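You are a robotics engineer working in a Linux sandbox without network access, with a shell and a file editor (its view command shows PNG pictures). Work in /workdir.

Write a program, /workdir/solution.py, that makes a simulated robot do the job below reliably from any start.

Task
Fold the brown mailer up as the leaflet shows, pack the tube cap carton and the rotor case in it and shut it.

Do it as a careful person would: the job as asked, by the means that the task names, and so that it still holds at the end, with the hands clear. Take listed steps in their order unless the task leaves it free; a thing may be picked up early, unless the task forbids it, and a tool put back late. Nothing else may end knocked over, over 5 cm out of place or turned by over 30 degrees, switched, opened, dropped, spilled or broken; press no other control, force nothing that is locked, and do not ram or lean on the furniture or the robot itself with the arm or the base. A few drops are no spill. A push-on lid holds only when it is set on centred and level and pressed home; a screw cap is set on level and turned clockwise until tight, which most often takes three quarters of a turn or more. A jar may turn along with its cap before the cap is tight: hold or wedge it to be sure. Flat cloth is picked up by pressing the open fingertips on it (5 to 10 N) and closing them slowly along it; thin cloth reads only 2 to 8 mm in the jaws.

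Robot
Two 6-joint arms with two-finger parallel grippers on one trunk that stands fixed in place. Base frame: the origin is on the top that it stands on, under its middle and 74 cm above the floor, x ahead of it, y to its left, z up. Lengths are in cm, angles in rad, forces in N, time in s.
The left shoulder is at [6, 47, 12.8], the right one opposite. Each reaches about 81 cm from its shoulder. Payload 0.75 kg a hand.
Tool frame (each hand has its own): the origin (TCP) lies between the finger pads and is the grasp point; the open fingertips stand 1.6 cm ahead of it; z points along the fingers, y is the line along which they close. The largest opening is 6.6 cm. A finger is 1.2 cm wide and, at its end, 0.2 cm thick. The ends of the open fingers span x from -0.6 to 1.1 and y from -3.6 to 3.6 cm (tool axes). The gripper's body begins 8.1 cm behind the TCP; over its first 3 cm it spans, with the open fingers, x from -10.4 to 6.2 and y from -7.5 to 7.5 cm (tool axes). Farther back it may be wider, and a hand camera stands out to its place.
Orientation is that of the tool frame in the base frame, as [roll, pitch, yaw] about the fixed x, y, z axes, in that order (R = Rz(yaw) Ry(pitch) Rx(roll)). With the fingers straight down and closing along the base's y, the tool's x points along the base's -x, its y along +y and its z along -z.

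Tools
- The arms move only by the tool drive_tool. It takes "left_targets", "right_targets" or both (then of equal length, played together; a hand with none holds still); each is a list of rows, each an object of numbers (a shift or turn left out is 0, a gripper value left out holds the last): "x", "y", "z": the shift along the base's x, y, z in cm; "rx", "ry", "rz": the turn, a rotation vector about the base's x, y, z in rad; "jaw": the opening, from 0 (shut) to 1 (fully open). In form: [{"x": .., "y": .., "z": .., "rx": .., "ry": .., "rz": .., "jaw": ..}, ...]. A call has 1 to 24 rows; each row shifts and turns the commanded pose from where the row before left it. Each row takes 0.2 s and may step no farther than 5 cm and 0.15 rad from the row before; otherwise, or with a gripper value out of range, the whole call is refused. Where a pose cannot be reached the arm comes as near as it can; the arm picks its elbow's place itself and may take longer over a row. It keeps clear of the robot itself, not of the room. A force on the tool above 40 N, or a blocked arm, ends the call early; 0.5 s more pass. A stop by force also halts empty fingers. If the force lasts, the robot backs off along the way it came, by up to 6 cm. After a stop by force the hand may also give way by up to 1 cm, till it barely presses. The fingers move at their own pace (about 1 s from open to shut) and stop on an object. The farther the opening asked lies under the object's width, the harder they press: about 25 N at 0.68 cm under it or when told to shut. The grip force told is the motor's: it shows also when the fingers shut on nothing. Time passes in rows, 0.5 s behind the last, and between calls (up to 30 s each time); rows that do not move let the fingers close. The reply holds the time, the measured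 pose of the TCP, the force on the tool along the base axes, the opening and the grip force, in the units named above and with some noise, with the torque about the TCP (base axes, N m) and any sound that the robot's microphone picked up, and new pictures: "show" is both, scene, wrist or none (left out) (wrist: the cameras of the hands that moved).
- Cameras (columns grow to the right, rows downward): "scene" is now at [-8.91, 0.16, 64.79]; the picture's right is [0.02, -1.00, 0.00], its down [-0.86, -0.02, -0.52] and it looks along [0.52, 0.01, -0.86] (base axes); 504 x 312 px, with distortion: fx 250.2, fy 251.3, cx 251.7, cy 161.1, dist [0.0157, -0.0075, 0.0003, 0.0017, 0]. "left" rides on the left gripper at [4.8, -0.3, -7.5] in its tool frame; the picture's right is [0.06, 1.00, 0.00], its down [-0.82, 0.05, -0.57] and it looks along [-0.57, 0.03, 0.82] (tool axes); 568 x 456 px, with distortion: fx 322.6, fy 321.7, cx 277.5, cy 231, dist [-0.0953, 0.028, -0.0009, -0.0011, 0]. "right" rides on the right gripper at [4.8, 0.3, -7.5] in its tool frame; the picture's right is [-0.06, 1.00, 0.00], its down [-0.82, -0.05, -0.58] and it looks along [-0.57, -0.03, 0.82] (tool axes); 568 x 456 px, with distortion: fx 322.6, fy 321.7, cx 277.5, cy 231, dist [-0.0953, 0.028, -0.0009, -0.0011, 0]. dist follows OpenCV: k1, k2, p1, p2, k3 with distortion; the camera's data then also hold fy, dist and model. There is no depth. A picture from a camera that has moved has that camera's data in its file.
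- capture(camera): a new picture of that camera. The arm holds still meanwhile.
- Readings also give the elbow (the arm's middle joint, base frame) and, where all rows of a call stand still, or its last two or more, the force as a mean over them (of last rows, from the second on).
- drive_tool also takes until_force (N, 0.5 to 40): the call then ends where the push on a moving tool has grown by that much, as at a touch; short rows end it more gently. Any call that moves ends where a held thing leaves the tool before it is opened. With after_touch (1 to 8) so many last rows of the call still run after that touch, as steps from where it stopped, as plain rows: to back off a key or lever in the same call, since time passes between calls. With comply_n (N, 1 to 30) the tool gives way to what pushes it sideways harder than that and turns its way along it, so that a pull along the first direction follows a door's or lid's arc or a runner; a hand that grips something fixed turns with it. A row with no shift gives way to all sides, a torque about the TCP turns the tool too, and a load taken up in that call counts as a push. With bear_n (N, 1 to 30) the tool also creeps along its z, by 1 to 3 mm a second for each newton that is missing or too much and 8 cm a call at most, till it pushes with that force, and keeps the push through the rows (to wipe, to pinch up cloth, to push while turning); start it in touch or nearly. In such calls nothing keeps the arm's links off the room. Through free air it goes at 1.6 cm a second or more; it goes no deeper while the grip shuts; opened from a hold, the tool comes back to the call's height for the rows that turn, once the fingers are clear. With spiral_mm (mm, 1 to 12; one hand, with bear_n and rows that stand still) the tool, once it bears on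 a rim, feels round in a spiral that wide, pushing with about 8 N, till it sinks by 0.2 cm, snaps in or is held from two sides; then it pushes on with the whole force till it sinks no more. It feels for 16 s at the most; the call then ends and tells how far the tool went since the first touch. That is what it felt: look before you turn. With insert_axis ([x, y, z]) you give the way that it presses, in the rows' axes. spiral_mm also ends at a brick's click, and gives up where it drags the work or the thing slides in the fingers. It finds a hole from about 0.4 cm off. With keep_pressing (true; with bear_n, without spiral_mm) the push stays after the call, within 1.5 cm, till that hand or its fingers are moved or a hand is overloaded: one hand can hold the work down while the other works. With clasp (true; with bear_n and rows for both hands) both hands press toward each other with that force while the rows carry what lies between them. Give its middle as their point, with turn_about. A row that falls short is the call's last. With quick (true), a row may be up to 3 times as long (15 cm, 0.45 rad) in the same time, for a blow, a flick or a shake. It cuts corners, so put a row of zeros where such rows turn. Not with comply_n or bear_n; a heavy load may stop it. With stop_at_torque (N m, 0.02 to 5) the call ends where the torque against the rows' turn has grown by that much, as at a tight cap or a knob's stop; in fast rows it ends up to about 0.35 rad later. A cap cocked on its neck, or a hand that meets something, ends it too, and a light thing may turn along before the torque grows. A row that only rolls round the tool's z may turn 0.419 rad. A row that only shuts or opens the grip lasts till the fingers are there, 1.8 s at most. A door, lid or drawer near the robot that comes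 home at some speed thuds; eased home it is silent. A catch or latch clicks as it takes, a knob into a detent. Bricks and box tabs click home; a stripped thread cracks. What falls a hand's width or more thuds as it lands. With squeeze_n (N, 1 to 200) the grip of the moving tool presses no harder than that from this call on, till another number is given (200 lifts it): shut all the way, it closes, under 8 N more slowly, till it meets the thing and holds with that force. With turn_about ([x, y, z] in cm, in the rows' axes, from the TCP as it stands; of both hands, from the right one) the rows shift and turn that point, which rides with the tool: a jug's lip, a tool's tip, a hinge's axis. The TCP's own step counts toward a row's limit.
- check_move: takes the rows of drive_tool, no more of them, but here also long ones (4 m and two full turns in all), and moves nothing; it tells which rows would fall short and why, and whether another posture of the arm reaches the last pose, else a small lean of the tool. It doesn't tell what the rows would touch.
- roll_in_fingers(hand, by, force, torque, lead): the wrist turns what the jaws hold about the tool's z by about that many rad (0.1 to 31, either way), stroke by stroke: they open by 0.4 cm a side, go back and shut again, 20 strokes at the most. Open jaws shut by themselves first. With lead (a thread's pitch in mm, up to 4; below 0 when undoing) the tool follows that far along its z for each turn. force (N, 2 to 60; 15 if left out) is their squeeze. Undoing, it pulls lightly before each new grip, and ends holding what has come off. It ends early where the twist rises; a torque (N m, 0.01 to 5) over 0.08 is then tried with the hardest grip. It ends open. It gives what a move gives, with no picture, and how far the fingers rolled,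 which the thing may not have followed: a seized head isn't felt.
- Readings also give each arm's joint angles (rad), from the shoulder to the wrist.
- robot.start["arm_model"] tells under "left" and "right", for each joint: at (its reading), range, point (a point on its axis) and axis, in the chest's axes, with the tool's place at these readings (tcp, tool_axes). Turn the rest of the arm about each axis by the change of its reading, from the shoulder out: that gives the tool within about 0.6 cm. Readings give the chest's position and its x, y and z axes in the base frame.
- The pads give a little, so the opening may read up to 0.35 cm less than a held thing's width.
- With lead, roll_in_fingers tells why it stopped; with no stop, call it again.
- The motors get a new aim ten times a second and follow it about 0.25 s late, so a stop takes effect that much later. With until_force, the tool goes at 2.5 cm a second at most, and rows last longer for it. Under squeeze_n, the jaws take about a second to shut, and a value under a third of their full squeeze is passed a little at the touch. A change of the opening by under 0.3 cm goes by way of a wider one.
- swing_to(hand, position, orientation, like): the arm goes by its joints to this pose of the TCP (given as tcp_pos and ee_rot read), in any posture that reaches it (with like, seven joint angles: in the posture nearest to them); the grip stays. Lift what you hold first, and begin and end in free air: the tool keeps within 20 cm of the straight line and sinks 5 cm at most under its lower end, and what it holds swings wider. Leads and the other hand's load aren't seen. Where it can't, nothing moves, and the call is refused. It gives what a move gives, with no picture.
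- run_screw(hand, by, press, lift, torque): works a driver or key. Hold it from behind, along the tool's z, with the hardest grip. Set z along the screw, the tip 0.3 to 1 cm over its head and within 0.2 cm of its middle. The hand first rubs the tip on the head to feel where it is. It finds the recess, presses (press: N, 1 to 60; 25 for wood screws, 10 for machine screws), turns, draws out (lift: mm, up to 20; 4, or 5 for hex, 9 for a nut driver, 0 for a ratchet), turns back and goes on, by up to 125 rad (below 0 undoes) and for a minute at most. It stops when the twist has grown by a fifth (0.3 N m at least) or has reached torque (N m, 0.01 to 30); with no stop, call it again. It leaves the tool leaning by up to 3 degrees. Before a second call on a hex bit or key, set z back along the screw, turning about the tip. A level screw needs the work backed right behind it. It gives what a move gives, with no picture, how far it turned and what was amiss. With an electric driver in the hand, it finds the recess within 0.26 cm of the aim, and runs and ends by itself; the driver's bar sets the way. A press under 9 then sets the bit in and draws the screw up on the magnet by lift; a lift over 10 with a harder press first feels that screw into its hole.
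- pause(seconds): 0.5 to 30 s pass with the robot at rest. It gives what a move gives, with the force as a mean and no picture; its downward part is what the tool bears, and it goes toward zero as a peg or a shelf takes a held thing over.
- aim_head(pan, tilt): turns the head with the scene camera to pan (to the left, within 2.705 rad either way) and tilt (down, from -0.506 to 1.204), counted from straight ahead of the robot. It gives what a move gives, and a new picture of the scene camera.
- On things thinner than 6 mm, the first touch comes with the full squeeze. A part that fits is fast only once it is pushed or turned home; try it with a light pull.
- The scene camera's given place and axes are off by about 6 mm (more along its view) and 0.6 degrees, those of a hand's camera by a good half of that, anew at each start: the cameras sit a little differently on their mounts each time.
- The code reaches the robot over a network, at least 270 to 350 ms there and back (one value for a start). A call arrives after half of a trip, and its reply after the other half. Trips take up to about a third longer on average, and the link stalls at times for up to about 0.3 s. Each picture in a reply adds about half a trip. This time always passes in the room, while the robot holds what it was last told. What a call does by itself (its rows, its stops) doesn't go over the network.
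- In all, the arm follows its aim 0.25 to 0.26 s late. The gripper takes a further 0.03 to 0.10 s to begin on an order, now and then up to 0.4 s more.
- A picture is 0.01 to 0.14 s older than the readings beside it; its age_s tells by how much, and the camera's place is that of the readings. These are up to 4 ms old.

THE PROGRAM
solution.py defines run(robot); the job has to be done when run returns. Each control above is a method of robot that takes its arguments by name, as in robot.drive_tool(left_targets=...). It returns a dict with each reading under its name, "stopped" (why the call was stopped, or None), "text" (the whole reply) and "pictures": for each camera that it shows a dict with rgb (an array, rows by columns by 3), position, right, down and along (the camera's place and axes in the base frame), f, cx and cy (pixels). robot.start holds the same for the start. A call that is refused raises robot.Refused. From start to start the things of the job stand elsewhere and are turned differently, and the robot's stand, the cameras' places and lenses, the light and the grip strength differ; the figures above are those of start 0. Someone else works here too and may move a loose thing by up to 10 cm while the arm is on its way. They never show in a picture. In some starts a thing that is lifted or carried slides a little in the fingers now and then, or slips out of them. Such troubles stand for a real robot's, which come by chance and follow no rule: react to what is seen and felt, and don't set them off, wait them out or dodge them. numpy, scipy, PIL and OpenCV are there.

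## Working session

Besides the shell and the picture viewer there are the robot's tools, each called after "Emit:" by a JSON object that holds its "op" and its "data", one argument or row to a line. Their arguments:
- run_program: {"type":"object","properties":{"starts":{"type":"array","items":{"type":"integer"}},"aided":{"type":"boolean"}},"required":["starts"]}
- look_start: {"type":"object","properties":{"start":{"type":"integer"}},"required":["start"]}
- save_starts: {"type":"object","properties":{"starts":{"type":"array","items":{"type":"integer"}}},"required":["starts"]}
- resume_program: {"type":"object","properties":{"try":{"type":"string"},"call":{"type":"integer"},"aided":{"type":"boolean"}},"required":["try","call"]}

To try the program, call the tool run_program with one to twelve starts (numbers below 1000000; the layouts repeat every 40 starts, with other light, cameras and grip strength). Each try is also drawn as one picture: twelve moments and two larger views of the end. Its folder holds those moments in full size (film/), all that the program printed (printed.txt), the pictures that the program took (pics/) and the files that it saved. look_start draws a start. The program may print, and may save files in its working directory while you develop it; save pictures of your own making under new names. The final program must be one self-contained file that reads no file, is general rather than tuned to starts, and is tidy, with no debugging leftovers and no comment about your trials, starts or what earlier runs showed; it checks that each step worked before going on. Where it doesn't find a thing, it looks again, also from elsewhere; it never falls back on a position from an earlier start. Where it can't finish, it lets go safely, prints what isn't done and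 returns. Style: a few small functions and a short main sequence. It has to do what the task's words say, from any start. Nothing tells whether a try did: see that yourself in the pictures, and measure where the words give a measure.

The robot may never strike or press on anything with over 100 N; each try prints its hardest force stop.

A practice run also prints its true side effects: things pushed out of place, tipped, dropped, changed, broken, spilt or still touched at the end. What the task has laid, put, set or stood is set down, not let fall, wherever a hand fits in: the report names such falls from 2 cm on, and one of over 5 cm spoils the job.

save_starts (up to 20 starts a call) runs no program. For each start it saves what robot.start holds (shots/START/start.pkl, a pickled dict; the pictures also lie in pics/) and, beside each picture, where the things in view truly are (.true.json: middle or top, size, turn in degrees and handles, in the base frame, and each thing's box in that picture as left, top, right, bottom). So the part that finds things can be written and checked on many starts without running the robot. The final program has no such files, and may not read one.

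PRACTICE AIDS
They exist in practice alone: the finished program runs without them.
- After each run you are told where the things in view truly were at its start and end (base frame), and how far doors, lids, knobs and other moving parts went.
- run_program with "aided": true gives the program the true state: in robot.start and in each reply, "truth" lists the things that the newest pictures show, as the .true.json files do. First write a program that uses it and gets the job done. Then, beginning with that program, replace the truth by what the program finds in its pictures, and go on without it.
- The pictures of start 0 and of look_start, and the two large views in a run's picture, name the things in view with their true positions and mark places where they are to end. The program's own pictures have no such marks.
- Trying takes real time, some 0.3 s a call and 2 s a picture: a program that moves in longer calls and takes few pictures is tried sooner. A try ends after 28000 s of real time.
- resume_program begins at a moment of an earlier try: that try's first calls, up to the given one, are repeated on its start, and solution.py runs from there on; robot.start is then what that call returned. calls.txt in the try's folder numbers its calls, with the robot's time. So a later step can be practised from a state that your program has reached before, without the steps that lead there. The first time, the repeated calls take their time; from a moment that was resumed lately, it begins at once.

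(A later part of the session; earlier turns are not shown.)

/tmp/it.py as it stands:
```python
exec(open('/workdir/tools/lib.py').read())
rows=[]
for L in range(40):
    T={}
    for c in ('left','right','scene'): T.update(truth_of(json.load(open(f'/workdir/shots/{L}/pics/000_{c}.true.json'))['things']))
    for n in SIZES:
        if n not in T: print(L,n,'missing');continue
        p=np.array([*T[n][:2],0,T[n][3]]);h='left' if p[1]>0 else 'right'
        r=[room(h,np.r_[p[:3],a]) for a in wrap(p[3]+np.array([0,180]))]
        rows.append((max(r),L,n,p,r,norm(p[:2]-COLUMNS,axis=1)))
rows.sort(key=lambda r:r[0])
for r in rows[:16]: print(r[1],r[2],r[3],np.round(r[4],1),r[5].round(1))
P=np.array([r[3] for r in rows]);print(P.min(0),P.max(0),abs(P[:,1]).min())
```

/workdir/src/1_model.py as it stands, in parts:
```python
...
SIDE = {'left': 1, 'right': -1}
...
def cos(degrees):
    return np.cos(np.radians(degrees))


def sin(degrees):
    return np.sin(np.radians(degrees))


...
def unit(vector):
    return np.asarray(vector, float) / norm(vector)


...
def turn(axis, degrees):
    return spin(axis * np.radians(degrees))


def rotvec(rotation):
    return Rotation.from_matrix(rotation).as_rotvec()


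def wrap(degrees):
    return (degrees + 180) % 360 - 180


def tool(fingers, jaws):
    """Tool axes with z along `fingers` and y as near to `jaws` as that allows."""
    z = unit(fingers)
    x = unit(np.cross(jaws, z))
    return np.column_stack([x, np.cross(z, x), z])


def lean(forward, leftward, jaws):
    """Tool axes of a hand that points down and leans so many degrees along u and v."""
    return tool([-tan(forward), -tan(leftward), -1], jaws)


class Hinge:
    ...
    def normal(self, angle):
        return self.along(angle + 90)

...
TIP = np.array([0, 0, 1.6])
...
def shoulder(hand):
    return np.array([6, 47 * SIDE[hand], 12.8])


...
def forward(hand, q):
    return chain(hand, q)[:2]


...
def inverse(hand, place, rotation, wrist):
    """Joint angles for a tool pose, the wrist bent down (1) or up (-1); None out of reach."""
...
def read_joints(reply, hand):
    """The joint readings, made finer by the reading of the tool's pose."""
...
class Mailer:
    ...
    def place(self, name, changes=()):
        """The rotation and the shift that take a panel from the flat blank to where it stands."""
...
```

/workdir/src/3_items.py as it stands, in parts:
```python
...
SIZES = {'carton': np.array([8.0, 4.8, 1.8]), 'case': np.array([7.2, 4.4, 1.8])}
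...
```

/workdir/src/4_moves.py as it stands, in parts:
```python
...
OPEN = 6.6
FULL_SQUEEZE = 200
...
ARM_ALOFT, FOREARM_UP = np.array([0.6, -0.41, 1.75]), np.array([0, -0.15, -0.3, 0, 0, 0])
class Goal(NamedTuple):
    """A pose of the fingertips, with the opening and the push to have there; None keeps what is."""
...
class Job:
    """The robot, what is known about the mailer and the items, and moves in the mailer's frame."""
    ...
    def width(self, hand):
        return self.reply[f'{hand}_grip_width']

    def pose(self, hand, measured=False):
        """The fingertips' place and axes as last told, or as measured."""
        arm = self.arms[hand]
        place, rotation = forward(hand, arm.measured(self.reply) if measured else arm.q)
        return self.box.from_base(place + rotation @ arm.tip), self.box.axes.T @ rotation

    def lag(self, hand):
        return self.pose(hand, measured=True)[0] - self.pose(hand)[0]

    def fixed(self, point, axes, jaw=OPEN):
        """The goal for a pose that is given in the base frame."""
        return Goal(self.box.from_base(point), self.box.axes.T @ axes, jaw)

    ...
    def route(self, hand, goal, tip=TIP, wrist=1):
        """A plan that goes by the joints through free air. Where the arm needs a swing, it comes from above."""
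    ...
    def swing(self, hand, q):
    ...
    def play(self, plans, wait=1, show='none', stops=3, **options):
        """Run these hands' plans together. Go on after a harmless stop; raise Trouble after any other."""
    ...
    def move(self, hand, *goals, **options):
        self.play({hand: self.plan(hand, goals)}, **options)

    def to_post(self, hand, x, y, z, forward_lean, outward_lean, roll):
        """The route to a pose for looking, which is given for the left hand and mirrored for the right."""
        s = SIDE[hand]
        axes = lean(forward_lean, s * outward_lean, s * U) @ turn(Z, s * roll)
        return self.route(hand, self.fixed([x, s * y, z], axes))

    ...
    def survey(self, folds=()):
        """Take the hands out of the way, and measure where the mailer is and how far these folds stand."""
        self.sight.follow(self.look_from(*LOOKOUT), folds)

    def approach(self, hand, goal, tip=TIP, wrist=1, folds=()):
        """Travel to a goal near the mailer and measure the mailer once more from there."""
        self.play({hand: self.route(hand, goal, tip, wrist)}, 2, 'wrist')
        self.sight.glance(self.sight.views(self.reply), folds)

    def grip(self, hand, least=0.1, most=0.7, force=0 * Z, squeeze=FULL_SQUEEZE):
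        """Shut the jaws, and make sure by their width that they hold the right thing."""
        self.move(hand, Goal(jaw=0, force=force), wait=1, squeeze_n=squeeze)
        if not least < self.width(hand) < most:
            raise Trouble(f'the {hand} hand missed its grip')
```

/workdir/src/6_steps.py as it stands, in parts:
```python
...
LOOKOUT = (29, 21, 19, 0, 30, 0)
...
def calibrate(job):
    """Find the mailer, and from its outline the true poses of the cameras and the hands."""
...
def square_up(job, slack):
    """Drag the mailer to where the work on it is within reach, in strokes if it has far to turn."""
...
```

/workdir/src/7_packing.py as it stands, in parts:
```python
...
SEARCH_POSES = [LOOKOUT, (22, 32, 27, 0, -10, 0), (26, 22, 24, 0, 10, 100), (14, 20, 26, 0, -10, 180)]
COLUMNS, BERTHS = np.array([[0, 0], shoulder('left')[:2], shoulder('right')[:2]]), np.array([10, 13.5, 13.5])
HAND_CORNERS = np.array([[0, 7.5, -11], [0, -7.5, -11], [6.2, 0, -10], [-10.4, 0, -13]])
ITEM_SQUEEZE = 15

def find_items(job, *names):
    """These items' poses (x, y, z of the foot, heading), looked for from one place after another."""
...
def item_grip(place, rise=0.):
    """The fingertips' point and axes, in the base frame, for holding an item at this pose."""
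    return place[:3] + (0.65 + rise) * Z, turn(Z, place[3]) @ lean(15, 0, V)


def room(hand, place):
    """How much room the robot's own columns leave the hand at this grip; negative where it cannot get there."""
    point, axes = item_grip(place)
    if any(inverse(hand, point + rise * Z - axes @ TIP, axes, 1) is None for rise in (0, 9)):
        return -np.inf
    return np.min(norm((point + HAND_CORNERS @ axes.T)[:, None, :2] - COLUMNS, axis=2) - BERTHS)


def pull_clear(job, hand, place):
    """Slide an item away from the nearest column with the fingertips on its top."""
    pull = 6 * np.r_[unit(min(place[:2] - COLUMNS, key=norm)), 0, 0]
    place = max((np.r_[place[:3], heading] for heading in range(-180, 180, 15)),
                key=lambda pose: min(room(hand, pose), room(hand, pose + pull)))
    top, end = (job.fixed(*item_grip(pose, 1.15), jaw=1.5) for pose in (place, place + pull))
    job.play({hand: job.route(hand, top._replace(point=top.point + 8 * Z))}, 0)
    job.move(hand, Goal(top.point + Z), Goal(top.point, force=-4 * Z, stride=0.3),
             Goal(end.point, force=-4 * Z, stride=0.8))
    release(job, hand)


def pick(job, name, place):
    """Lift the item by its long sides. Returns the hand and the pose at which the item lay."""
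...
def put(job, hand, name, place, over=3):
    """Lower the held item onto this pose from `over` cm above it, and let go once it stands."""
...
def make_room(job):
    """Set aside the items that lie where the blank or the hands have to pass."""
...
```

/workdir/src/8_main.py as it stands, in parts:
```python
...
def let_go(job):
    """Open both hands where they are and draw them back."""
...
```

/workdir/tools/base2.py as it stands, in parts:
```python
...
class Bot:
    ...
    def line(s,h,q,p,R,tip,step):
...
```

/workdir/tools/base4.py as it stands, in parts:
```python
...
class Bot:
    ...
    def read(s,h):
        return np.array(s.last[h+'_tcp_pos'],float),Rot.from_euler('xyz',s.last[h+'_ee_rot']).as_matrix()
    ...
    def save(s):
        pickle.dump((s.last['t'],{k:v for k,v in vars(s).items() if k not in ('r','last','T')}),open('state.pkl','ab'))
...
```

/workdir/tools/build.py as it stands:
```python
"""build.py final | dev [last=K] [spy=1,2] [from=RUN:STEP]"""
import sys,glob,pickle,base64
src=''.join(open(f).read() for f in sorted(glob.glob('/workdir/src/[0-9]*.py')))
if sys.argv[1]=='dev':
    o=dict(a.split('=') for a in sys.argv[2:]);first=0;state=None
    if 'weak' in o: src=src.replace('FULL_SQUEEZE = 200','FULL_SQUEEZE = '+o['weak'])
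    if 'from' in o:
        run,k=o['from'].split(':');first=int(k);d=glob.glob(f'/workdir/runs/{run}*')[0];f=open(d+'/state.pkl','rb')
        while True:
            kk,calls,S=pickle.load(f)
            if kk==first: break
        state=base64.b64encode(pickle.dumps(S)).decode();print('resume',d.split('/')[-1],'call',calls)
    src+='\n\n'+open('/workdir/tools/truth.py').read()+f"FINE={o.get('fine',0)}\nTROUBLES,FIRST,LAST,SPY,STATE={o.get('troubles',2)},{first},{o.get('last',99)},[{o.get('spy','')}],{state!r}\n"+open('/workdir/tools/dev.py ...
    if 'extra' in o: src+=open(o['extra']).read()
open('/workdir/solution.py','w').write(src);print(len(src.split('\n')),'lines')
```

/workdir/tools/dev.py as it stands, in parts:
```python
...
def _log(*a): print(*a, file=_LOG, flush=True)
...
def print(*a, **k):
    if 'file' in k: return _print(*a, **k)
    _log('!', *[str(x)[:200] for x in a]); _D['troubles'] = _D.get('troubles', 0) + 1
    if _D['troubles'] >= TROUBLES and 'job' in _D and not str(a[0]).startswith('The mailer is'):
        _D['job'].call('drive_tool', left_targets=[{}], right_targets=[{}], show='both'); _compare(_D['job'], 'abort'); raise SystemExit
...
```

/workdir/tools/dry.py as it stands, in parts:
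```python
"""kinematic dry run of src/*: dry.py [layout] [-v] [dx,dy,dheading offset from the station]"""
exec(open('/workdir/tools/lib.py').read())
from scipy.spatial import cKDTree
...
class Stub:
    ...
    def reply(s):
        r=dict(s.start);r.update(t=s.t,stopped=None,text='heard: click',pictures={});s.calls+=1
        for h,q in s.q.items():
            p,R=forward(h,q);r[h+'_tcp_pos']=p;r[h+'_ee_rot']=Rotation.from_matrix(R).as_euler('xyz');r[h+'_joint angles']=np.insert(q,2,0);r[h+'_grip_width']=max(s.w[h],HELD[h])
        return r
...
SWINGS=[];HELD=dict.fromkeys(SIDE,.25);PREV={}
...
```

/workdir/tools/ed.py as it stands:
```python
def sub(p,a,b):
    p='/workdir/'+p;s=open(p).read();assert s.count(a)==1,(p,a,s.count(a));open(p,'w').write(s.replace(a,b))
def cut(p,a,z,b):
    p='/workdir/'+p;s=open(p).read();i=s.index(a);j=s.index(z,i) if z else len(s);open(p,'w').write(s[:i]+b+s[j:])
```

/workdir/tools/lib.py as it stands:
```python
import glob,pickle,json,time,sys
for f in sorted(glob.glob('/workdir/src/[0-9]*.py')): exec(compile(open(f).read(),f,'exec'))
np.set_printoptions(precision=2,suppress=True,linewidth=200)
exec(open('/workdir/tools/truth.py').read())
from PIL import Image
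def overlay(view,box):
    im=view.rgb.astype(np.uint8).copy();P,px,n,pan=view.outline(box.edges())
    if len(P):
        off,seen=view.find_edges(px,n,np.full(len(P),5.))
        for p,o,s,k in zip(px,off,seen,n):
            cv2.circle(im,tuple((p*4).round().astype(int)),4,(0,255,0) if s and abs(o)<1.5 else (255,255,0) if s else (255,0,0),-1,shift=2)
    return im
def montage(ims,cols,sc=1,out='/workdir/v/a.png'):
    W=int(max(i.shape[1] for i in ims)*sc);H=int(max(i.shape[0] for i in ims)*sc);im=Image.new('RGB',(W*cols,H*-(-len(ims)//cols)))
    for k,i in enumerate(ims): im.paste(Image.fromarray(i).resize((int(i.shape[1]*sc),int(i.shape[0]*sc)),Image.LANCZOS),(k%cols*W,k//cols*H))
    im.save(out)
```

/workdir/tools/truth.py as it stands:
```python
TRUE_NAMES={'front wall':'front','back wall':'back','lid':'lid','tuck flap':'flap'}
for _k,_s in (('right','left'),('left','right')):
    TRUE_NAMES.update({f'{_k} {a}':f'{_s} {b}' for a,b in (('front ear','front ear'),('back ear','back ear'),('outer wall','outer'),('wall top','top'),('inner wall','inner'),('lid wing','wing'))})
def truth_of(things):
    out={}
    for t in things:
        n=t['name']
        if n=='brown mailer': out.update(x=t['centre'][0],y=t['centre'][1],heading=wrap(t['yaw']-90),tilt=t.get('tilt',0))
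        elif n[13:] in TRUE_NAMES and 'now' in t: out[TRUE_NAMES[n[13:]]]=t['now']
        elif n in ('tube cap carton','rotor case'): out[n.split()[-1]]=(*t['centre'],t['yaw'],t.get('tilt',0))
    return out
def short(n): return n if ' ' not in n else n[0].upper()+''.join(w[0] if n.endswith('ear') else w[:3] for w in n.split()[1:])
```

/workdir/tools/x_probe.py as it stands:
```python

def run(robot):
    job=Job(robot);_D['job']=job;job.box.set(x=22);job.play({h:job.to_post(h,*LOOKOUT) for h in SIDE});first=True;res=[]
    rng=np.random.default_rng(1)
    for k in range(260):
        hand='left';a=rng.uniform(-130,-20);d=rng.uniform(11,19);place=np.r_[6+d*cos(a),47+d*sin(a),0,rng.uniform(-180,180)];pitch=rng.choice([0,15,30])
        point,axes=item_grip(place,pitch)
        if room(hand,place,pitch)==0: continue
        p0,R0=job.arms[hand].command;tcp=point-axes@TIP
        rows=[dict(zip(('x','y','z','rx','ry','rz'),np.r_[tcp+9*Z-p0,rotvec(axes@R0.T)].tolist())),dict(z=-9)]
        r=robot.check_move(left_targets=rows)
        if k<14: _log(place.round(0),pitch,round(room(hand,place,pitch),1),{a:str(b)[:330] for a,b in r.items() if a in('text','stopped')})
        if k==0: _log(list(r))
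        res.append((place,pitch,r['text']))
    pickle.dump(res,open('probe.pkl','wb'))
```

```bash
cd /workdir && grep -l "pull_clear" runs/*/log.txt; cat > /tmp/sw.py <<'EOF'
import sys
sys.argv=['dry','2','0,0,0','-q','-f']
exec(open('/workdir/tools/dry.py').read())
pickle.dump([(h,a.tolist(),b.tolist()) for h,a,b,_,_ in SWINGS],open('/tmp/sw.pkl','wb'))
for s in SWINGS: print(s[0],s[1],s[2],round(s[3],1),round(s[4],1))
EOF
python3 /tmp/sw.py | grep -v "<\|SWING"
```

```text
runs/068_start19/log.txt
runs/069_start7/log.txt
runs/071_start59/log.txt
layout 2
The mailer is folded, packed and shut.
left [0.75 0.26 1.31 0.   1.59 0.74] [ 0.6  -0.41  1.75  0.48  1.12 -1.14] 0.0 0.8
right [0.91 0.27 1.28 0.   1.6  0.9 ] [ 0.6  -0.41  1.75  0.48  1.12 -1.14] 0.0 0.8
left [ 0.58 -0.26  2.02  0.48  1.12 -1.14] [ 0.6  -0.41  1.75 -0.74 -0.28 -1.11] 0.0 10.7
left [ 0.65 -0.03  2.76 -0.92 -1.25 -0.45] [ 0.6  -0.41  1.75  0.48  1.12 -1.14] 0.0 16.4
left [ 0.58 -0.26  2.02  0.48  1.12 -1.14] [ 0.6  -0.41  1.75 -0.5  -0.38 -0.11] 0.0 10.7
left [ 0.54 -0.34  2.62 -1.48 -1.14  1.53] [ 0.6  -0.41  1.75  0.48  1.12 -1.14] 0.0 13.5
left [ 0.58 -0.26  2.02  0.48  1.12 -1.14] [ 0.6  -0.41  1.75  0.88 -1.24 -0.67] 0.0 16.5
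left [ 1.2  -0.46  2.73 -0.13 -0.38 -0.45] [ 0.6  -0.41  1.75  0.48  1.12 -1.14] 0.0 5.8
right [ 0.58 -0.26  2.02  0.48  1.12 -1.14] [ 0.6  -0.41  1.75  0.88 -1.24 -0.67] 0.0 16.5
right [ 1.2  -0.46  2.73 -0.13 -0.38 -0.45] [ 0.6  -0.41  1.75  0.48  1.12 -1.14] 0.0 5.8
```

```bash
cd /workdir && python3 - <<'EOF'
import pickle
S=pickle.load(open('/tmp/sw.pkl','rb'))
open('/workdir/tools/x_probe.py','w').write('SW='+repr(S)+'''
def run(robot):
    job = Job(robot); _D['job']=job
    def rows_to(hand, stations):
        arm, plan = job.arms[hand], []
        for start, end in zip([arm.q] + stations, stations):
            poses = [forward(hand, q) for q in np.linspace(start, end, 21)]
            count = 1 + int(20 * max(max(norm(b[0] - a[0]) / 4, norm(rotvec(b[1] @ a[1].T)) / 0.13) for a, b in zip(poses, poses[1:])))
            plan += [(q, 0 * Z, 3) for q in np.linspace(start, end, count + 1)[1:]]
        job.play({hand: plan})
    for hand, a, b in SW[2:]:
        a, b = np.array(a), np.array(b)
        try:
            job.swing(hand, np.r_[ARM_ALOFT, a[3:]]); rows_to(hand, [a + FOREARM_UP, a]); _log('  at', abs(read_joints(job.reply, hand) - a).max())
            job.swing(hand, b); _log('  SWING ok', hand, abs(read_joints(job.reply, hand) - b).max())
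        except Trouble as t: _log('  SWING bad', hand, a, b, t)
    job.play({h: job.to_post(h, *LOOKOUT) for h in SIDE})
    hand = 'right'; q0 = job.arms[hand].q; out = []
    def probe(point, axes):
        qs = [inverse(hand, point + r * Z - axes @ TIP, axes, 1) for r in (9, 0)]
        if any(q is None for q in qs): return None
        poses = [forward(hand, q) for q in np.linspace(q0, qs[0], 4)] + [forward(hand, qs[1])]
        rows = [dict(zip(('x', 'y', 'z', 'rx', 'ry', 'rz'), np.r_[b[0] - a[0], rotvec(b[1] @ a[1].T)].tolist())) for a, b in zip(poses, poses[1:])]
        try: r = robot.check_move(right_targets=rows)
        except robot.Refused as e: return qs[1], 'REFUSED ' + str(e)
        if not out: _log(repr(r)[:1500])
        return qs[1], r['text']
    rng = np.random.default_rng(0); t0 = time.time()
    while len(out) < 900 and time.time() - t0 < 400:
        if len(out) % 4 < 3: a, d = rng.uniform(10, 130), rng.uniform(10, 20); p = np.array([6 + d * cos(a), -47 + d * sin(a), 0.65])
        else: a, d = rng.uniform(-110, -20), rng.uniform(8, 18); p = np.array([d * cos(a), d * sin(a), 0.65])
        h, l = rng.uniform(-180, 180), rng.choice([-15, 0, 15, 15, 30])
        r = probe(p, turn(Z, h) @ lean(l, 0, V))
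        if r: out.append((p, h, l, *r))
    pickle.dump(out, open('probe.pkl', 'wb'))
''')
EOF
python3 tools/build.py dev extra=tools/x_probe.py troubles=99
```

```text
1540 lines
```

Emit:
{"op": "run_program", "data": {
  "starts": [0],
  "aided": true
}}

```text
start 0: the program ran to its end; ended at 336 s after 885 calls; force stops 0; side effects: none; picture: runs/072_start0/film.png
truly, at the start (base frame, cm): brown mailer middle [15.8, 2.7, 0.2], turned 126.0 degrees; tube cap carton middle [18.4, 31.3, 0.9], turned 28.0 degrees; brown mailer inside top [15.5, 2.5, 0.3], turned 126.0 degrees; rotor case middle [13.3, -26.3, 0.9], turned -7.0 degrees; brown mailer left inner wall middle [26.2, -11.6, 0.2], turned to -0.0 degrees (shut 90.0, open 0.0); brown mailer left front ear middle [28.2, -0.9, 0.2], turned to -0.0 degrees (shut 90.0, open 0.0); brown mailer left wall top middle [24.4, -9.1, 0.2], turned to -0.0 degrees (shut 90.0, open 0.0); brown mailer left outer wall middle [22.4, -6.4, 0.2], turned to -0.0 degrees (shut 90.0, open 0.0); brown mailer left back ear middle [15.4, -10.2, 0.2], turned to 0.0 degrees (shut 90.0, open 0.0); brown mailer front wall middle [22.3, 7.5, 0.2], turned to 0.0 degrees (shut 90.0, open 0.0); brown mailer back wall middle [9.2, -2.0, 0.2], turned to -0.0 degrees (shut 90.0, open 0.0); brown mailer right front ear middle [16.2, 15.7, 0.2], turned to -0.0 degrees (shut 90.0, open 0.0); brown mailer left lid wing middle [8.3, -14.3, 0.2], turned to 0.0 degrees (shut 90.0, open 0.0); brown mailer lid middle [2.8, -6.7, 0.2], turned to -0.0 degrees (shut 90.0, open 0.0); brown mailer right outer wall middle [9.1, 11.9, 0.2], turned to -0.0 degrees (shut 90.0, open 0.0); brown mailer right wall top middle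 [7.2, 14.5, 0.2], turned to -0.0 degrees (shut 90.0, open 0.0)
truly, at the end (base frame, cm): brown mailer middle [15.8, 2.7, 0.2], turned 126.0 degrees; tube cap carton middle [18.4, 31.3, 0.9], turned 28.0 degrees; brown mailer inside top [15.5, 2.5, 0.3], turned 126.0 degrees; rotor case middle [13.3, -26.3, 0.9], turned -7.0 degrees; brown mailer left inner wall middle [26.2, -11.6, 0.2], turned to -0.0 degrees (shut 90.0, open 0.0); brown mailer right front ear middle [16.2, 15.7, 0.2], turned to -0.0 degrees (shut 90.0, open 0.0); brown mailer left wall top middle [24.4, -9.1, 0.2], turned to -0.0 degrees (shut 90.0, open 0.0); brown mailer front wall middle [22.3, 7.5, 0.2], turned to 0.0 degrees (shut 90.0, open 0.0); brown mailer left outer wall middle [22.4, -6.4, 0.2], turned to -0.0 degrees (shut 90.0, open 0.0); brown mailer left back ear middle [15.4, -10.2, 0.2], turned to 0.0 degrees (shut 90.0, open 0.0); brown mailer right outer wall middle [9.1, 11.9, 0.2], turned to -0.0 degrees (shut 90.0, open 0.0); brown mailer left front ear middle [28.2, -0.9, 0.2], turned to -0.0 degrees (shut 90.0, open 0.0); brown mailer right wall top middle [7.2, 14.5, 0.2], turned to -0.0 degrees (shut 90.0, open 0.0); brown mailer left lid wing middle [8.3, -14.3, 0.2], turned to 0.0 degrees (shut 90.0, open 0.0); brown mailer right inner wall middle [5.3, 17.1, 0.2], turned to -0.0 degrees (shut 90.0, open 0.0); brown mailer back wall middle [9.2, -2.0, 0.2], turned to -0.0 degrees (shut 90.0, open 0.0)
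truly, parts that move: brown mailer left inner wall turns from 90 (shut) to 0 (open) degrees: -0 at the start, -0 to -0 on the way, -0 at the end; brown mailer left front ear turns from 90 (shut) to 0 (open) degrees: -0 at the start, -0 to -0 on the way, -0 at the end; brown mailer left wall top turns from 90 (shut) to 0 (open) degrees: -0 at the start, -0 to -0 on the way, -0 at the end; brown mailer left outer wall turns from 90 (shut) to 0 (open) degrees: -0 at the start, -0 to -0 on the way, -0 at the end; brown mailer left back ear turns from 90 (shut) to 0 (open) degrees: 0 at the start, 0 to 0 on the way, 0 at the end; brown mailer front wall turns from 90 (shut) to 0 (open) degrees: 0 at the start, 0 to 0 on the way, 0 at the end; brown mailer back wall turns from 90 (shut) to 0 (open) degrees: -0 at the start, -0 to -0 on the way, -0 at the end; brown mailer right front ear turns from 90 (shut) to 0 (open) degrees: -0 at the start, -0 to -0 on the way, -0 at the end
```

```bash
cd /workdir && grep -v "^[0-9]" runs/072_start0/log.txt | cut -c1-700 | head -24; cat > /tmp/pr.py <<'EOF'
exec(open('/workdir/tools/lib.py').read())
O=pickle.load(open('/workdir/runs/072_start0/probe.pkl','rb'))
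import collections
C=collections.Counter(re.sub(r'[-\d.]+','#',o[4])[:170] for o in O)
for k,v in C.most_common(12): print(v,k)
EOF
python3 /tmp/pr.py
```

```text
  at 0.003719250723936529
  SWING ok left 0.029538326890810485
  at 0.007554351117340707
  SWING ok left 0.017426539170176003
  at 0.0031224611044216033
  SWING ok left 0.02868047203161872
  at 0.008676619448368728
  SWING ok left 0.01990681960658014
  at 0.0037448367572368024
  SWING ok left 0.015742345553948767
  at 0.01196474874438136
  SWING ok left 0.01731709391103453
  at 0.004826927223738342
  SWING ok right 0.015407562873349434
  at 0.010017102871725858
  SWING ok right 0.018693871757897496
{'stopped': None, 'text': "right hand would fall short: row 4 (row 4: the arm would meet the robot's body; short by 8.5 cm and 0.0 rad; no clear posture reaches the last pose from here)", 'right hand would fall short': "row 4 (row 4: the arm would meet the robot's body; short by 8.5 cm and 0.0 rad; no clear posture reaches the last pose from here)", 'truth': [{'name': 'brown mailer', 'centre': [15.8, 2.7, 0.2], 'size': [16.6, 10.3, 0.3], 'yaw': 126.0, 'tilt': 0, 'foot_top_z': [0.0, 0.3]}, {'name': 'tube cap carton', 'centre': [18.4, 31.3, 0.9], 'size': [8.0, 4.8, 1.8], 'yaw': 28.0, 'tilt': 0, 'foot_top_z': [0.0, 1.8]}, {'name': 'brown mailer inside', 'top': [15.5, 2.5, 0.3], 'size': [12.2, 7
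359 every row is in reach
251 right hand would fall short: row # (row #: the arm would meet the robot's body; short by # cm and # rad; no clear posture reaches the last pose from here)
195 right hand would fall short: row # (row #: the arm would meet the robot's body; short by # cm and # rad; no clear posture reaches the last pose from here; it does with th
35 right hand would fall short: row #, # (row #: the arm would meet the robot's body; short by # cm and # rad; no clear posture reaches the last pose from here)
13 right hand would fall short: row #, # (row #: the arm would meet the robot's body; short by # cm and # rad; no clear posture reaches the last pose from here; it does with
4 right hand would fall short: row # (row #: the arm would meet the robot's body; short by # cm and # rad; another posture of the arm reaches the last pose)
3 right hand would fall short: row #, # (row #: the arm would meet the robot's body; short by # cm and # rad; another posture of the arm reaches the last pose)
```

```bash
cd /workdir && cat > /tmp/pr.py <<'EOF'
exec(open('/workdir/tools/lib.py').read())
O=pickle.load(open('/workdir/runs/072_start0/probe.pkl','rb'))
im=np.full((900,1400,3),255,np.uint8)
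for j,base in enumerate((COLUMNS[2],COLUMNS[0])):
  for i,l in enumerate((-15,0,15,30)):
    x0,y0=10+i*345,20+j*440
    cv2.rectangle(im,(x0,y0),(x0+330,y0+400),(0,0,0));cv2.putText(im,f'lean {l}',(x0,y0-4),0,.5,(0,0,0))
    for d in range(8,21,2): cv2.line(im,(x0,int(y0+400-(d-8)*32)),(x0+330,int(y0+400-(d-8)*32)),(220,220,220));cv2.putText(im,str(d),(x0,int(y0+400-(d-8)*32)),0,.4,(0,0,0))
    for p,h,ll,q,t in O:
        if ll!=l or (j==0)!=(p[1]<-20): continue
        r=p[:2]-base;rel=wrap(h-np.degrees(np.arctan2(r[1],r[0])))
        ok='every' in t; rm=room('right',np.r_[p[:2],0,h]) if l==15 else 0
        cv2.circle(im,(int(x0+165+rel*.9),int(y0+400-(norm(r)-8)*32)),4,(0,160,0) if ok else (255,0,0),-1 if rm>=0 else 1)
Image.fromarray(im).save('/workdir/v/a.png')
EOF
python3 /tmp/pr.py
```

```text
(no output)
```

View /workdir/v/a.png

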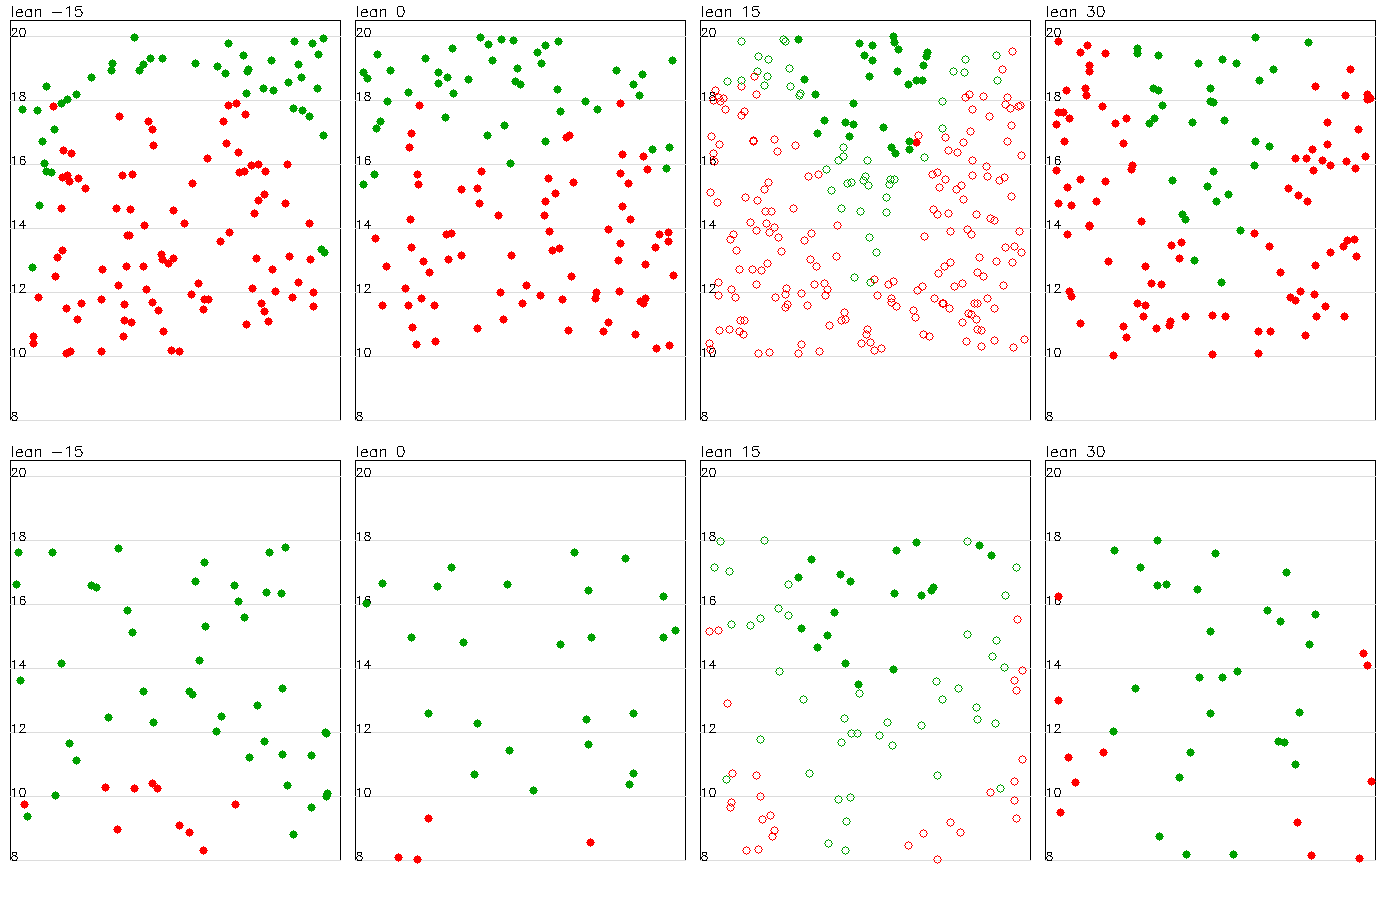

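```bash
cd /workdir && cat > /tmp/pr2.py <<'EOF'
exec(open('/workdir/tools/lib.py').read())
from scipy.optimize import minimize
O=pickle.load(open('/workdir/runs/072_start0/probe.pkl','rb'))
P=np.array([o[0] for o in O]);A=np.array([turn(Z,o[1])@lean(o[2],0,V) for o in O]);ok=np.array(['every' in o[4] for o in O]);Ln=np.array([o[2] for o in O]);base=P[:,1]<-20
def model(x):
    C=np.array([[x[8],x[0],x[1]],[x[8],-x[0],x[1]],[x[2],0,x[3]],[x[4],0,x[5]]])
    W=P[:,None]+np.einsum('nij,kj->nki',A,C)
    return (norm(W[:,:,None,:2]-COLUMNS,axis=3)-np.array([x[7],x[6],x[6]])).min((1,2))
best=None;rng=np.random.default_rng(0)
for k in range(12):
    x0=np.array([7.5,-11,6.2,-10,-6,-13,11,7,0])+rng.normal(size=9)
    f=lambda x:np.sum(np.where(Ln==15,2,1)*np.logaddexp(0,-3*model(x)*(2*ok-1)))+.01*np.sum((x-[7.5,-11,6.2,-10,-6,-13,11,7,0])**2)
    r=minimize(f,x0,method='Powell')
    if best is None or r.fun<best.fun: best=r
print(best.x,best.fun);m=model(best.x)
for nm,s in (('base',base),('post',~base)):
  for l in (-15,0,15,30):
    k=s&(Ln==l);print(nm,l,'worst false ok',m[k&~ok].max().round(2),'worst false no',m[k&ok].min().round(2),(m[k]>0).__ne__(ok[k]).sum(),k.sum())
EOF
python3 /tmp/pr2.py
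```

```text
[  4.16  -5.13  -0.65  -3.93  -1.44 -24.83  13.91   7.12  -0.12] 161.22276126839043
base -15 worst false ok 2.23 worst false no -0.81 6 139
base 0 worst false ok 0.14 worst false no -0.56 5 122
base 15 worst false ok 0.59 worst false no -1.75 11 256
base 30 worst false ok 0.65 worst false no 0.48 2 128
post -15 worst false ok 3.0 worst false no -0.18 2 55
post 0 worst false ok -1.32 worst false no -0.06 1 29
post 15 worst false ok 0.88 worst false no -2.16 7 91
post 30 worst false ok -0.69 worst false no -0.15 1 40
```

```bash
cd /workdir && cat > /tmp/e.py <<'EOF'
exec(open('/workdir/tools/ed.py').read())
p='src/7_packing.py'
cut(p,"COLUMNS, BERTHS =","ITEM_SQUEEZE = 15","""COLUMNS, BERTHS = np.array([[0, 0], shoulder('left')[:2], shoulder('right')[:2]]), np.array([9, 13.4, 13.4])
""")
cut(p,"def room(hand, place):","    job.play({hand: job.route(hand, top._replace",'''def room(hand, place):
    """How much room the robot's own columns leave the hand at this grip; it needs least when it leans away."""
    point, axes = item_grip(place)
    if any(inverse(hand, point + rise * Z - axes @ TIP, axes, 1) is None for rise in (0, 9)):
        return -np.inf
    away = place[:2] - COLUMNS
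    return np.min(norm(away, axis=1) - BERTHS - abs(wrap(place[3] - bearing(away))).clip(max=70) / 10)


def pull_clear(job, hand, place):
    """Slide an item away from the nearest column with the fingertips on its top."""
    away = unit(min(place[:2] - COLUMNS, key=norm))
    top, end = (job.fixed(*item_grip(np.r_[place[:2] + gap * away, 0, bearing(away)], 1.15), jaw=1.5)
                for gap in (0.6, 7.6))
''')
sub('src/1_model.py','def tool(fingers, jaws):','''def bearing(vectors):
    return np.degrees(np.arctan2(vectors[..., 1], vectors[..., 0]))


def tool(fingers, jaws):''')
EOF
cat tools/ed.py; python3 /tmp/e.py; sed -n 1,12p src/7_packing.py; sed -n 28,52p src/7_packing.py; cat > /tmp/pr3.py <<'EOF'
exec(open('/workdir/tools/lib.py').read())
O=pickle.load(open('/workdir/runs/072_start0/probe.pkl','rb'))
r=np.array([(room('right',np.r_[o[0][:2],0,o[1]]),'every' in o[4],o[0][1]<-20) for o in O if o[2]==15])
for b in (1,0): print(np.sort(r[(r[:,1]==0)&(r[:,2]==b),0])[-5:],np.sort(r[(r[:,1]==1)&(r[:,2]==b),0])[:5])
EOF
python3 /tmp/pr3.py; python3 /tmp/it.py | head -16; grep -n arctan2 src/*
```

```text
def sub(p,a,b):
    p='/workdir/'+p;s=open(p).read();assert s.count(a)==1,(p,a,s.count(a));open(p,'w').write(s.replace(a,b))
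def cut(p,a,z,b):
    p='/workdir/'+p;s=open(p).read();i=s.index(a);j=s.index(z,i) if z else len(s);open(p,'w').write(s[:i]+b+s[j:])


# ---------------------------------------------------------------- picking and packing

SEARCH_POSES = [LOOKOUT, (22, 32, 27, 0, -10, 0), (26, 22, 24, 0, 10, 100), (14, 20, 26, 0, -10, 180)]
COLUMNS, BERTHS = np.array([[0, 0], shoulder('left')[:2], shoulder('right')[:2]]), np.array([9, 13.4, 13.4])
ITEM_SQUEEZE = 15


def find_items(job, *names):
    """These items' poses (x, y, z of the foot, heading), looked for from one place after another."""
    best = dict.fromkeys(names, (0, None))

def room(hand, place):
    """How much room the robot's own columns leave the hand at this grip; it needs least when it leans away."""
    point, axes = item_grip(place)
    if any(inverse(hand, point + rise * Z - axes @ TIP, axes, 1) is None for rise in (0, 9)):
        return -np.inf
    away = place[:2] - COLUMNS
    return np.min(norm(away, axis=1) - BERTHS - abs(wrap(place[3] - bearing(away))).clip(max=70) / 10)


def pull_clear(job, hand, place):
    """Slide an item away from the nearest column with the fingertips on its top."""
    away = unit(min(place[:2] - COLUMNS, key=norm))
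    top, end = (job.fixed(*item_grip(np.r_[place[:2] + gap * away, 0, bearing(away)], 1.15), jaw=1.5)
                for gap in (0.6, 7.6))
    job.play({hand: job.route(hand, top._replace(point=top.point + 8 * Z))}, 0)
    job.move(hand, Goal(top.point + Z), Goal(top.point, force=-4 * Z, stride=0.3),
             Goal(end.point, force=-4 * Z, stride=0.8))
    release(job, hand)


def pick(job, name, place):
    """Lift the item by its long sides. Returns the hand and the pose at which the item lay."""
    hand = 'left' if place[1] > 0 else 'right'
    for _ in range(3):
[-2.06 -1.99 -1.66 -1.45 -0.88] [-3.83 -3.28 -2.44 -2.27 -2.2 ]
[-2.4  -2.08 -0.87 -0.83 -0.5 ] [-5.78 -5.48 -5.34 -4.55 -4.46]
19 case [  7. -33.   0. 152.] [-6.  -6.4] [33.7 80.  14. ]
33 carton [  8.4  31.9   0.  166. ] [-5.1 -4.8] [33.  15.3 78.9]
14 case [  5.  -33.6   0.   49. ] [-4.5 -7. ] [34.  80.6 13.4]
8 carton [  13.7   34.7    0.  -112. ] [-4.3 -5.9] [37.3 14.5 82.1]
16 carton [  15.6   34.1    0.  -115. ] [-3.5 -4.3] [37.5 16.1 81.7]
4 case [ 13.9 -31.7   0.  147. ] [-3.2 -3.2] [34.6 79.1 17.2]
31 case [  6.7 -29.5   0.  159. ] [-2.9 -2.9] [30.3 76.5 17.5]
20 case [ 13.7 -31.    0.  140. ] [-2.6 -2.6] [33.9 78.4 17.8]
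3 carton [ 11.   30.9   0.  -15. ] [-2.3 -3.5] [32.8 16.9 78.1]
22 carton [ 23.3  39.1   0.  -87. ] [-0.6 -1.4] [45.5 19.  87.8]
35 carton [ 18.9  39.1   0.  -10. ] [-0.4 -5.3] [43.4 15.1 87.1]
38 case [ 24.4 -39.2   0.  -67. ] [-0.4 -0.4] [46.2 88.1 20. ]
0 carton [18.4 31.3  0.  28. ] [-0.4 -0.4] [36.3 20.  79.3]
34 case [  12.7  -32.2    0.  -144. ] [-4.2 -0.1] [34.6 79.5 16.2]
21 carton [19.6 35.2  0.   5. ] [ 0.  -2.4] [40.3 18.  83.3]
7 carton [ 19.5  37.5   0.  174. ] [-3.9  0.2] [42.3 16.5 85.6]
src/1_model.py:60:    return np.degrees(np.arctan2(vectors[..., 1], vectors[..., 0]))
src/1_model.py:141:    rise, swivel = np.arctan2(z, np.hypot(x, y)), np.arctan2(y, x)
src/1_model.py:142:    q2 = np.pi / 2 - rise - np.arccos((upper ** 2 + reach ** 2 - 900) / (2 * upper * reach)) - np.arctan2(6, 30)
src/1_model.py:145:    q = np.array([k * swivel, q2, np.pi / 2 + pitch - q2, k * np.arctan2(wrist * m[1, 0], -wrist * m[2, 0]),
src/1_model.py:146:                  wrist * np.arccos(np.clip(m[0, 0], -1, 1)), k * np.arctan2(wrist * m[0, 1], wrist * m[0, 2])])
```

```bash
cd /workdir && cat > tools/x_crease.py <<'EOF'
def front_truth(job):
    for t in job.reply.get('truth', []):
        if t['name'] == 'brown mailer front wall': return {k: v for k, v in t.items() if k not in ('name','centre','size','box','foot_top_z')}
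def trial(job, name, dl, squeeze, seat, press):
    hand, edge, outward, length, flip = 'right', np.array([11.14, -3, 0]), U, 5.75, 1
    jaw, press = OPEN, -press * Z
    spot = edge - (jaw - 0.66) * outward + 0.3 * Z
    def tilted(angle): return turn(np.cross(outward, Z), angle) @ tool(-Z, -flip * outward)
    job.approach(hand, Goal(spot + 5 * Z, tilted(-5.5), jaw), TIP + flip * jaw / 2 * V)
    job.move(hand, Goal(spot + Z), Goal(spot, force=-5 * Z, stride=0.4), wait=2)
    point, axes = job.pose(hand, measured=True)
    job.move(hand, Goal(axes=tilted(1), force=-8 * Z), wait=2)
    step = point[2] - flip * jaw * axes[2, 1] - job.pose(hand, measured=True)[0][2]
    level = np.degrees(step / jaw) - 0.1
    if seat:
        job.move(hand, Goal(spot, tilted(level), force=-9 * Z), wait=0)
        job.grip(hand, length - 0.9, jaw + 0.2, -9 * Z, 3); w0 = job.width(hand)
        job.move(hand, Goal(spot, tilted(level + dl), force=press), wait=2)
        job.move(hand, Goal(force=press), wait=2, squeeze_n=squeeze)
    else:
        job.move(hand, Goal(spot, tilted(level + dl), force=press), wait=0)
        job.grip(hand, length - 0.9, jaw + 0.2, press, squeeze); w0 = job.width(hand)
    w1, F = job.width(hand), norm(job.reply['right_contact_force'])
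    job.arms[hand].tip = TIP + flip * job.width(hand) / 2 * V
    spot = job.pose(hand)[0] + job.lag(hand) * [1, 1, 0]
    s = f'  TRIAL {name} level {level:.1f} w {w0:.2f} {w1:.2f} F{F:.0f}'
    for angles in ([0.6, 1.5, 3, 6], [10, 13]):
        job.move(hand, *[Goal(spot, tilted(level + angle), force=press) for angle in angles], wait=2, show='wrist')
        T = truth_of(job.reply.get('truth', []))
        tilt = np.degrees(np.arcsin(-flip * job.pose(hand, True)[1][2, 1])) - level
        s += f" | tilt {tilt:.1f} wall {T.get('front', -99):.1f} w {job.width(hand):.2f}"
    _log(s)
    if job.width(hand) > 4: job.move(hand, Goal(spot, tilted(level + 1), force=press), Goal(jaw=OPEN, force=-6 * Z), Goal(spot + 0.3 * Z), Goal(spot + 3 * Z), wait=0, squeeze_n=FULL_SQUEEZE)
    else: job.move(hand, Goal(spot + 3 * Z), wait=0, squeeze_n=FULL_SQUEEZE)
def run(robot):
    job = Job(robot); _D['job'] = job
    calibrate(job); make_room(job); square_up(job, 1.5)
    for rep in range(2):
        for v in (('A', 0, 9.5, 0, 14), ('B', -0.7, 9.5, 0, 14), ('C', -1, 9.5, 1, 14), ('D', -0.4, 7, 0, 11), ('E', -1, 12, 1, 17), ('F', -1.4, 9.5, 0, 14)):
            try: trial(job, *v)
            except Trouble as t: _log('  TRIAL', v[0], t); let_go(job); job.survey()
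        job.survey(); square_up(job, 1.5)
    for name in SIZES:
        try:
            hand, place = pick(job, name, *find_items(job, name)); put(job, hand, name, place); _log('  PICKED', name, place)
        except Trouble as t: _log('  PICK', name, t); let_go(job)
EOF
python3 tools/build.py dev extra=tools/x_crease.py troubles=99
```

```text
1554 lines
```

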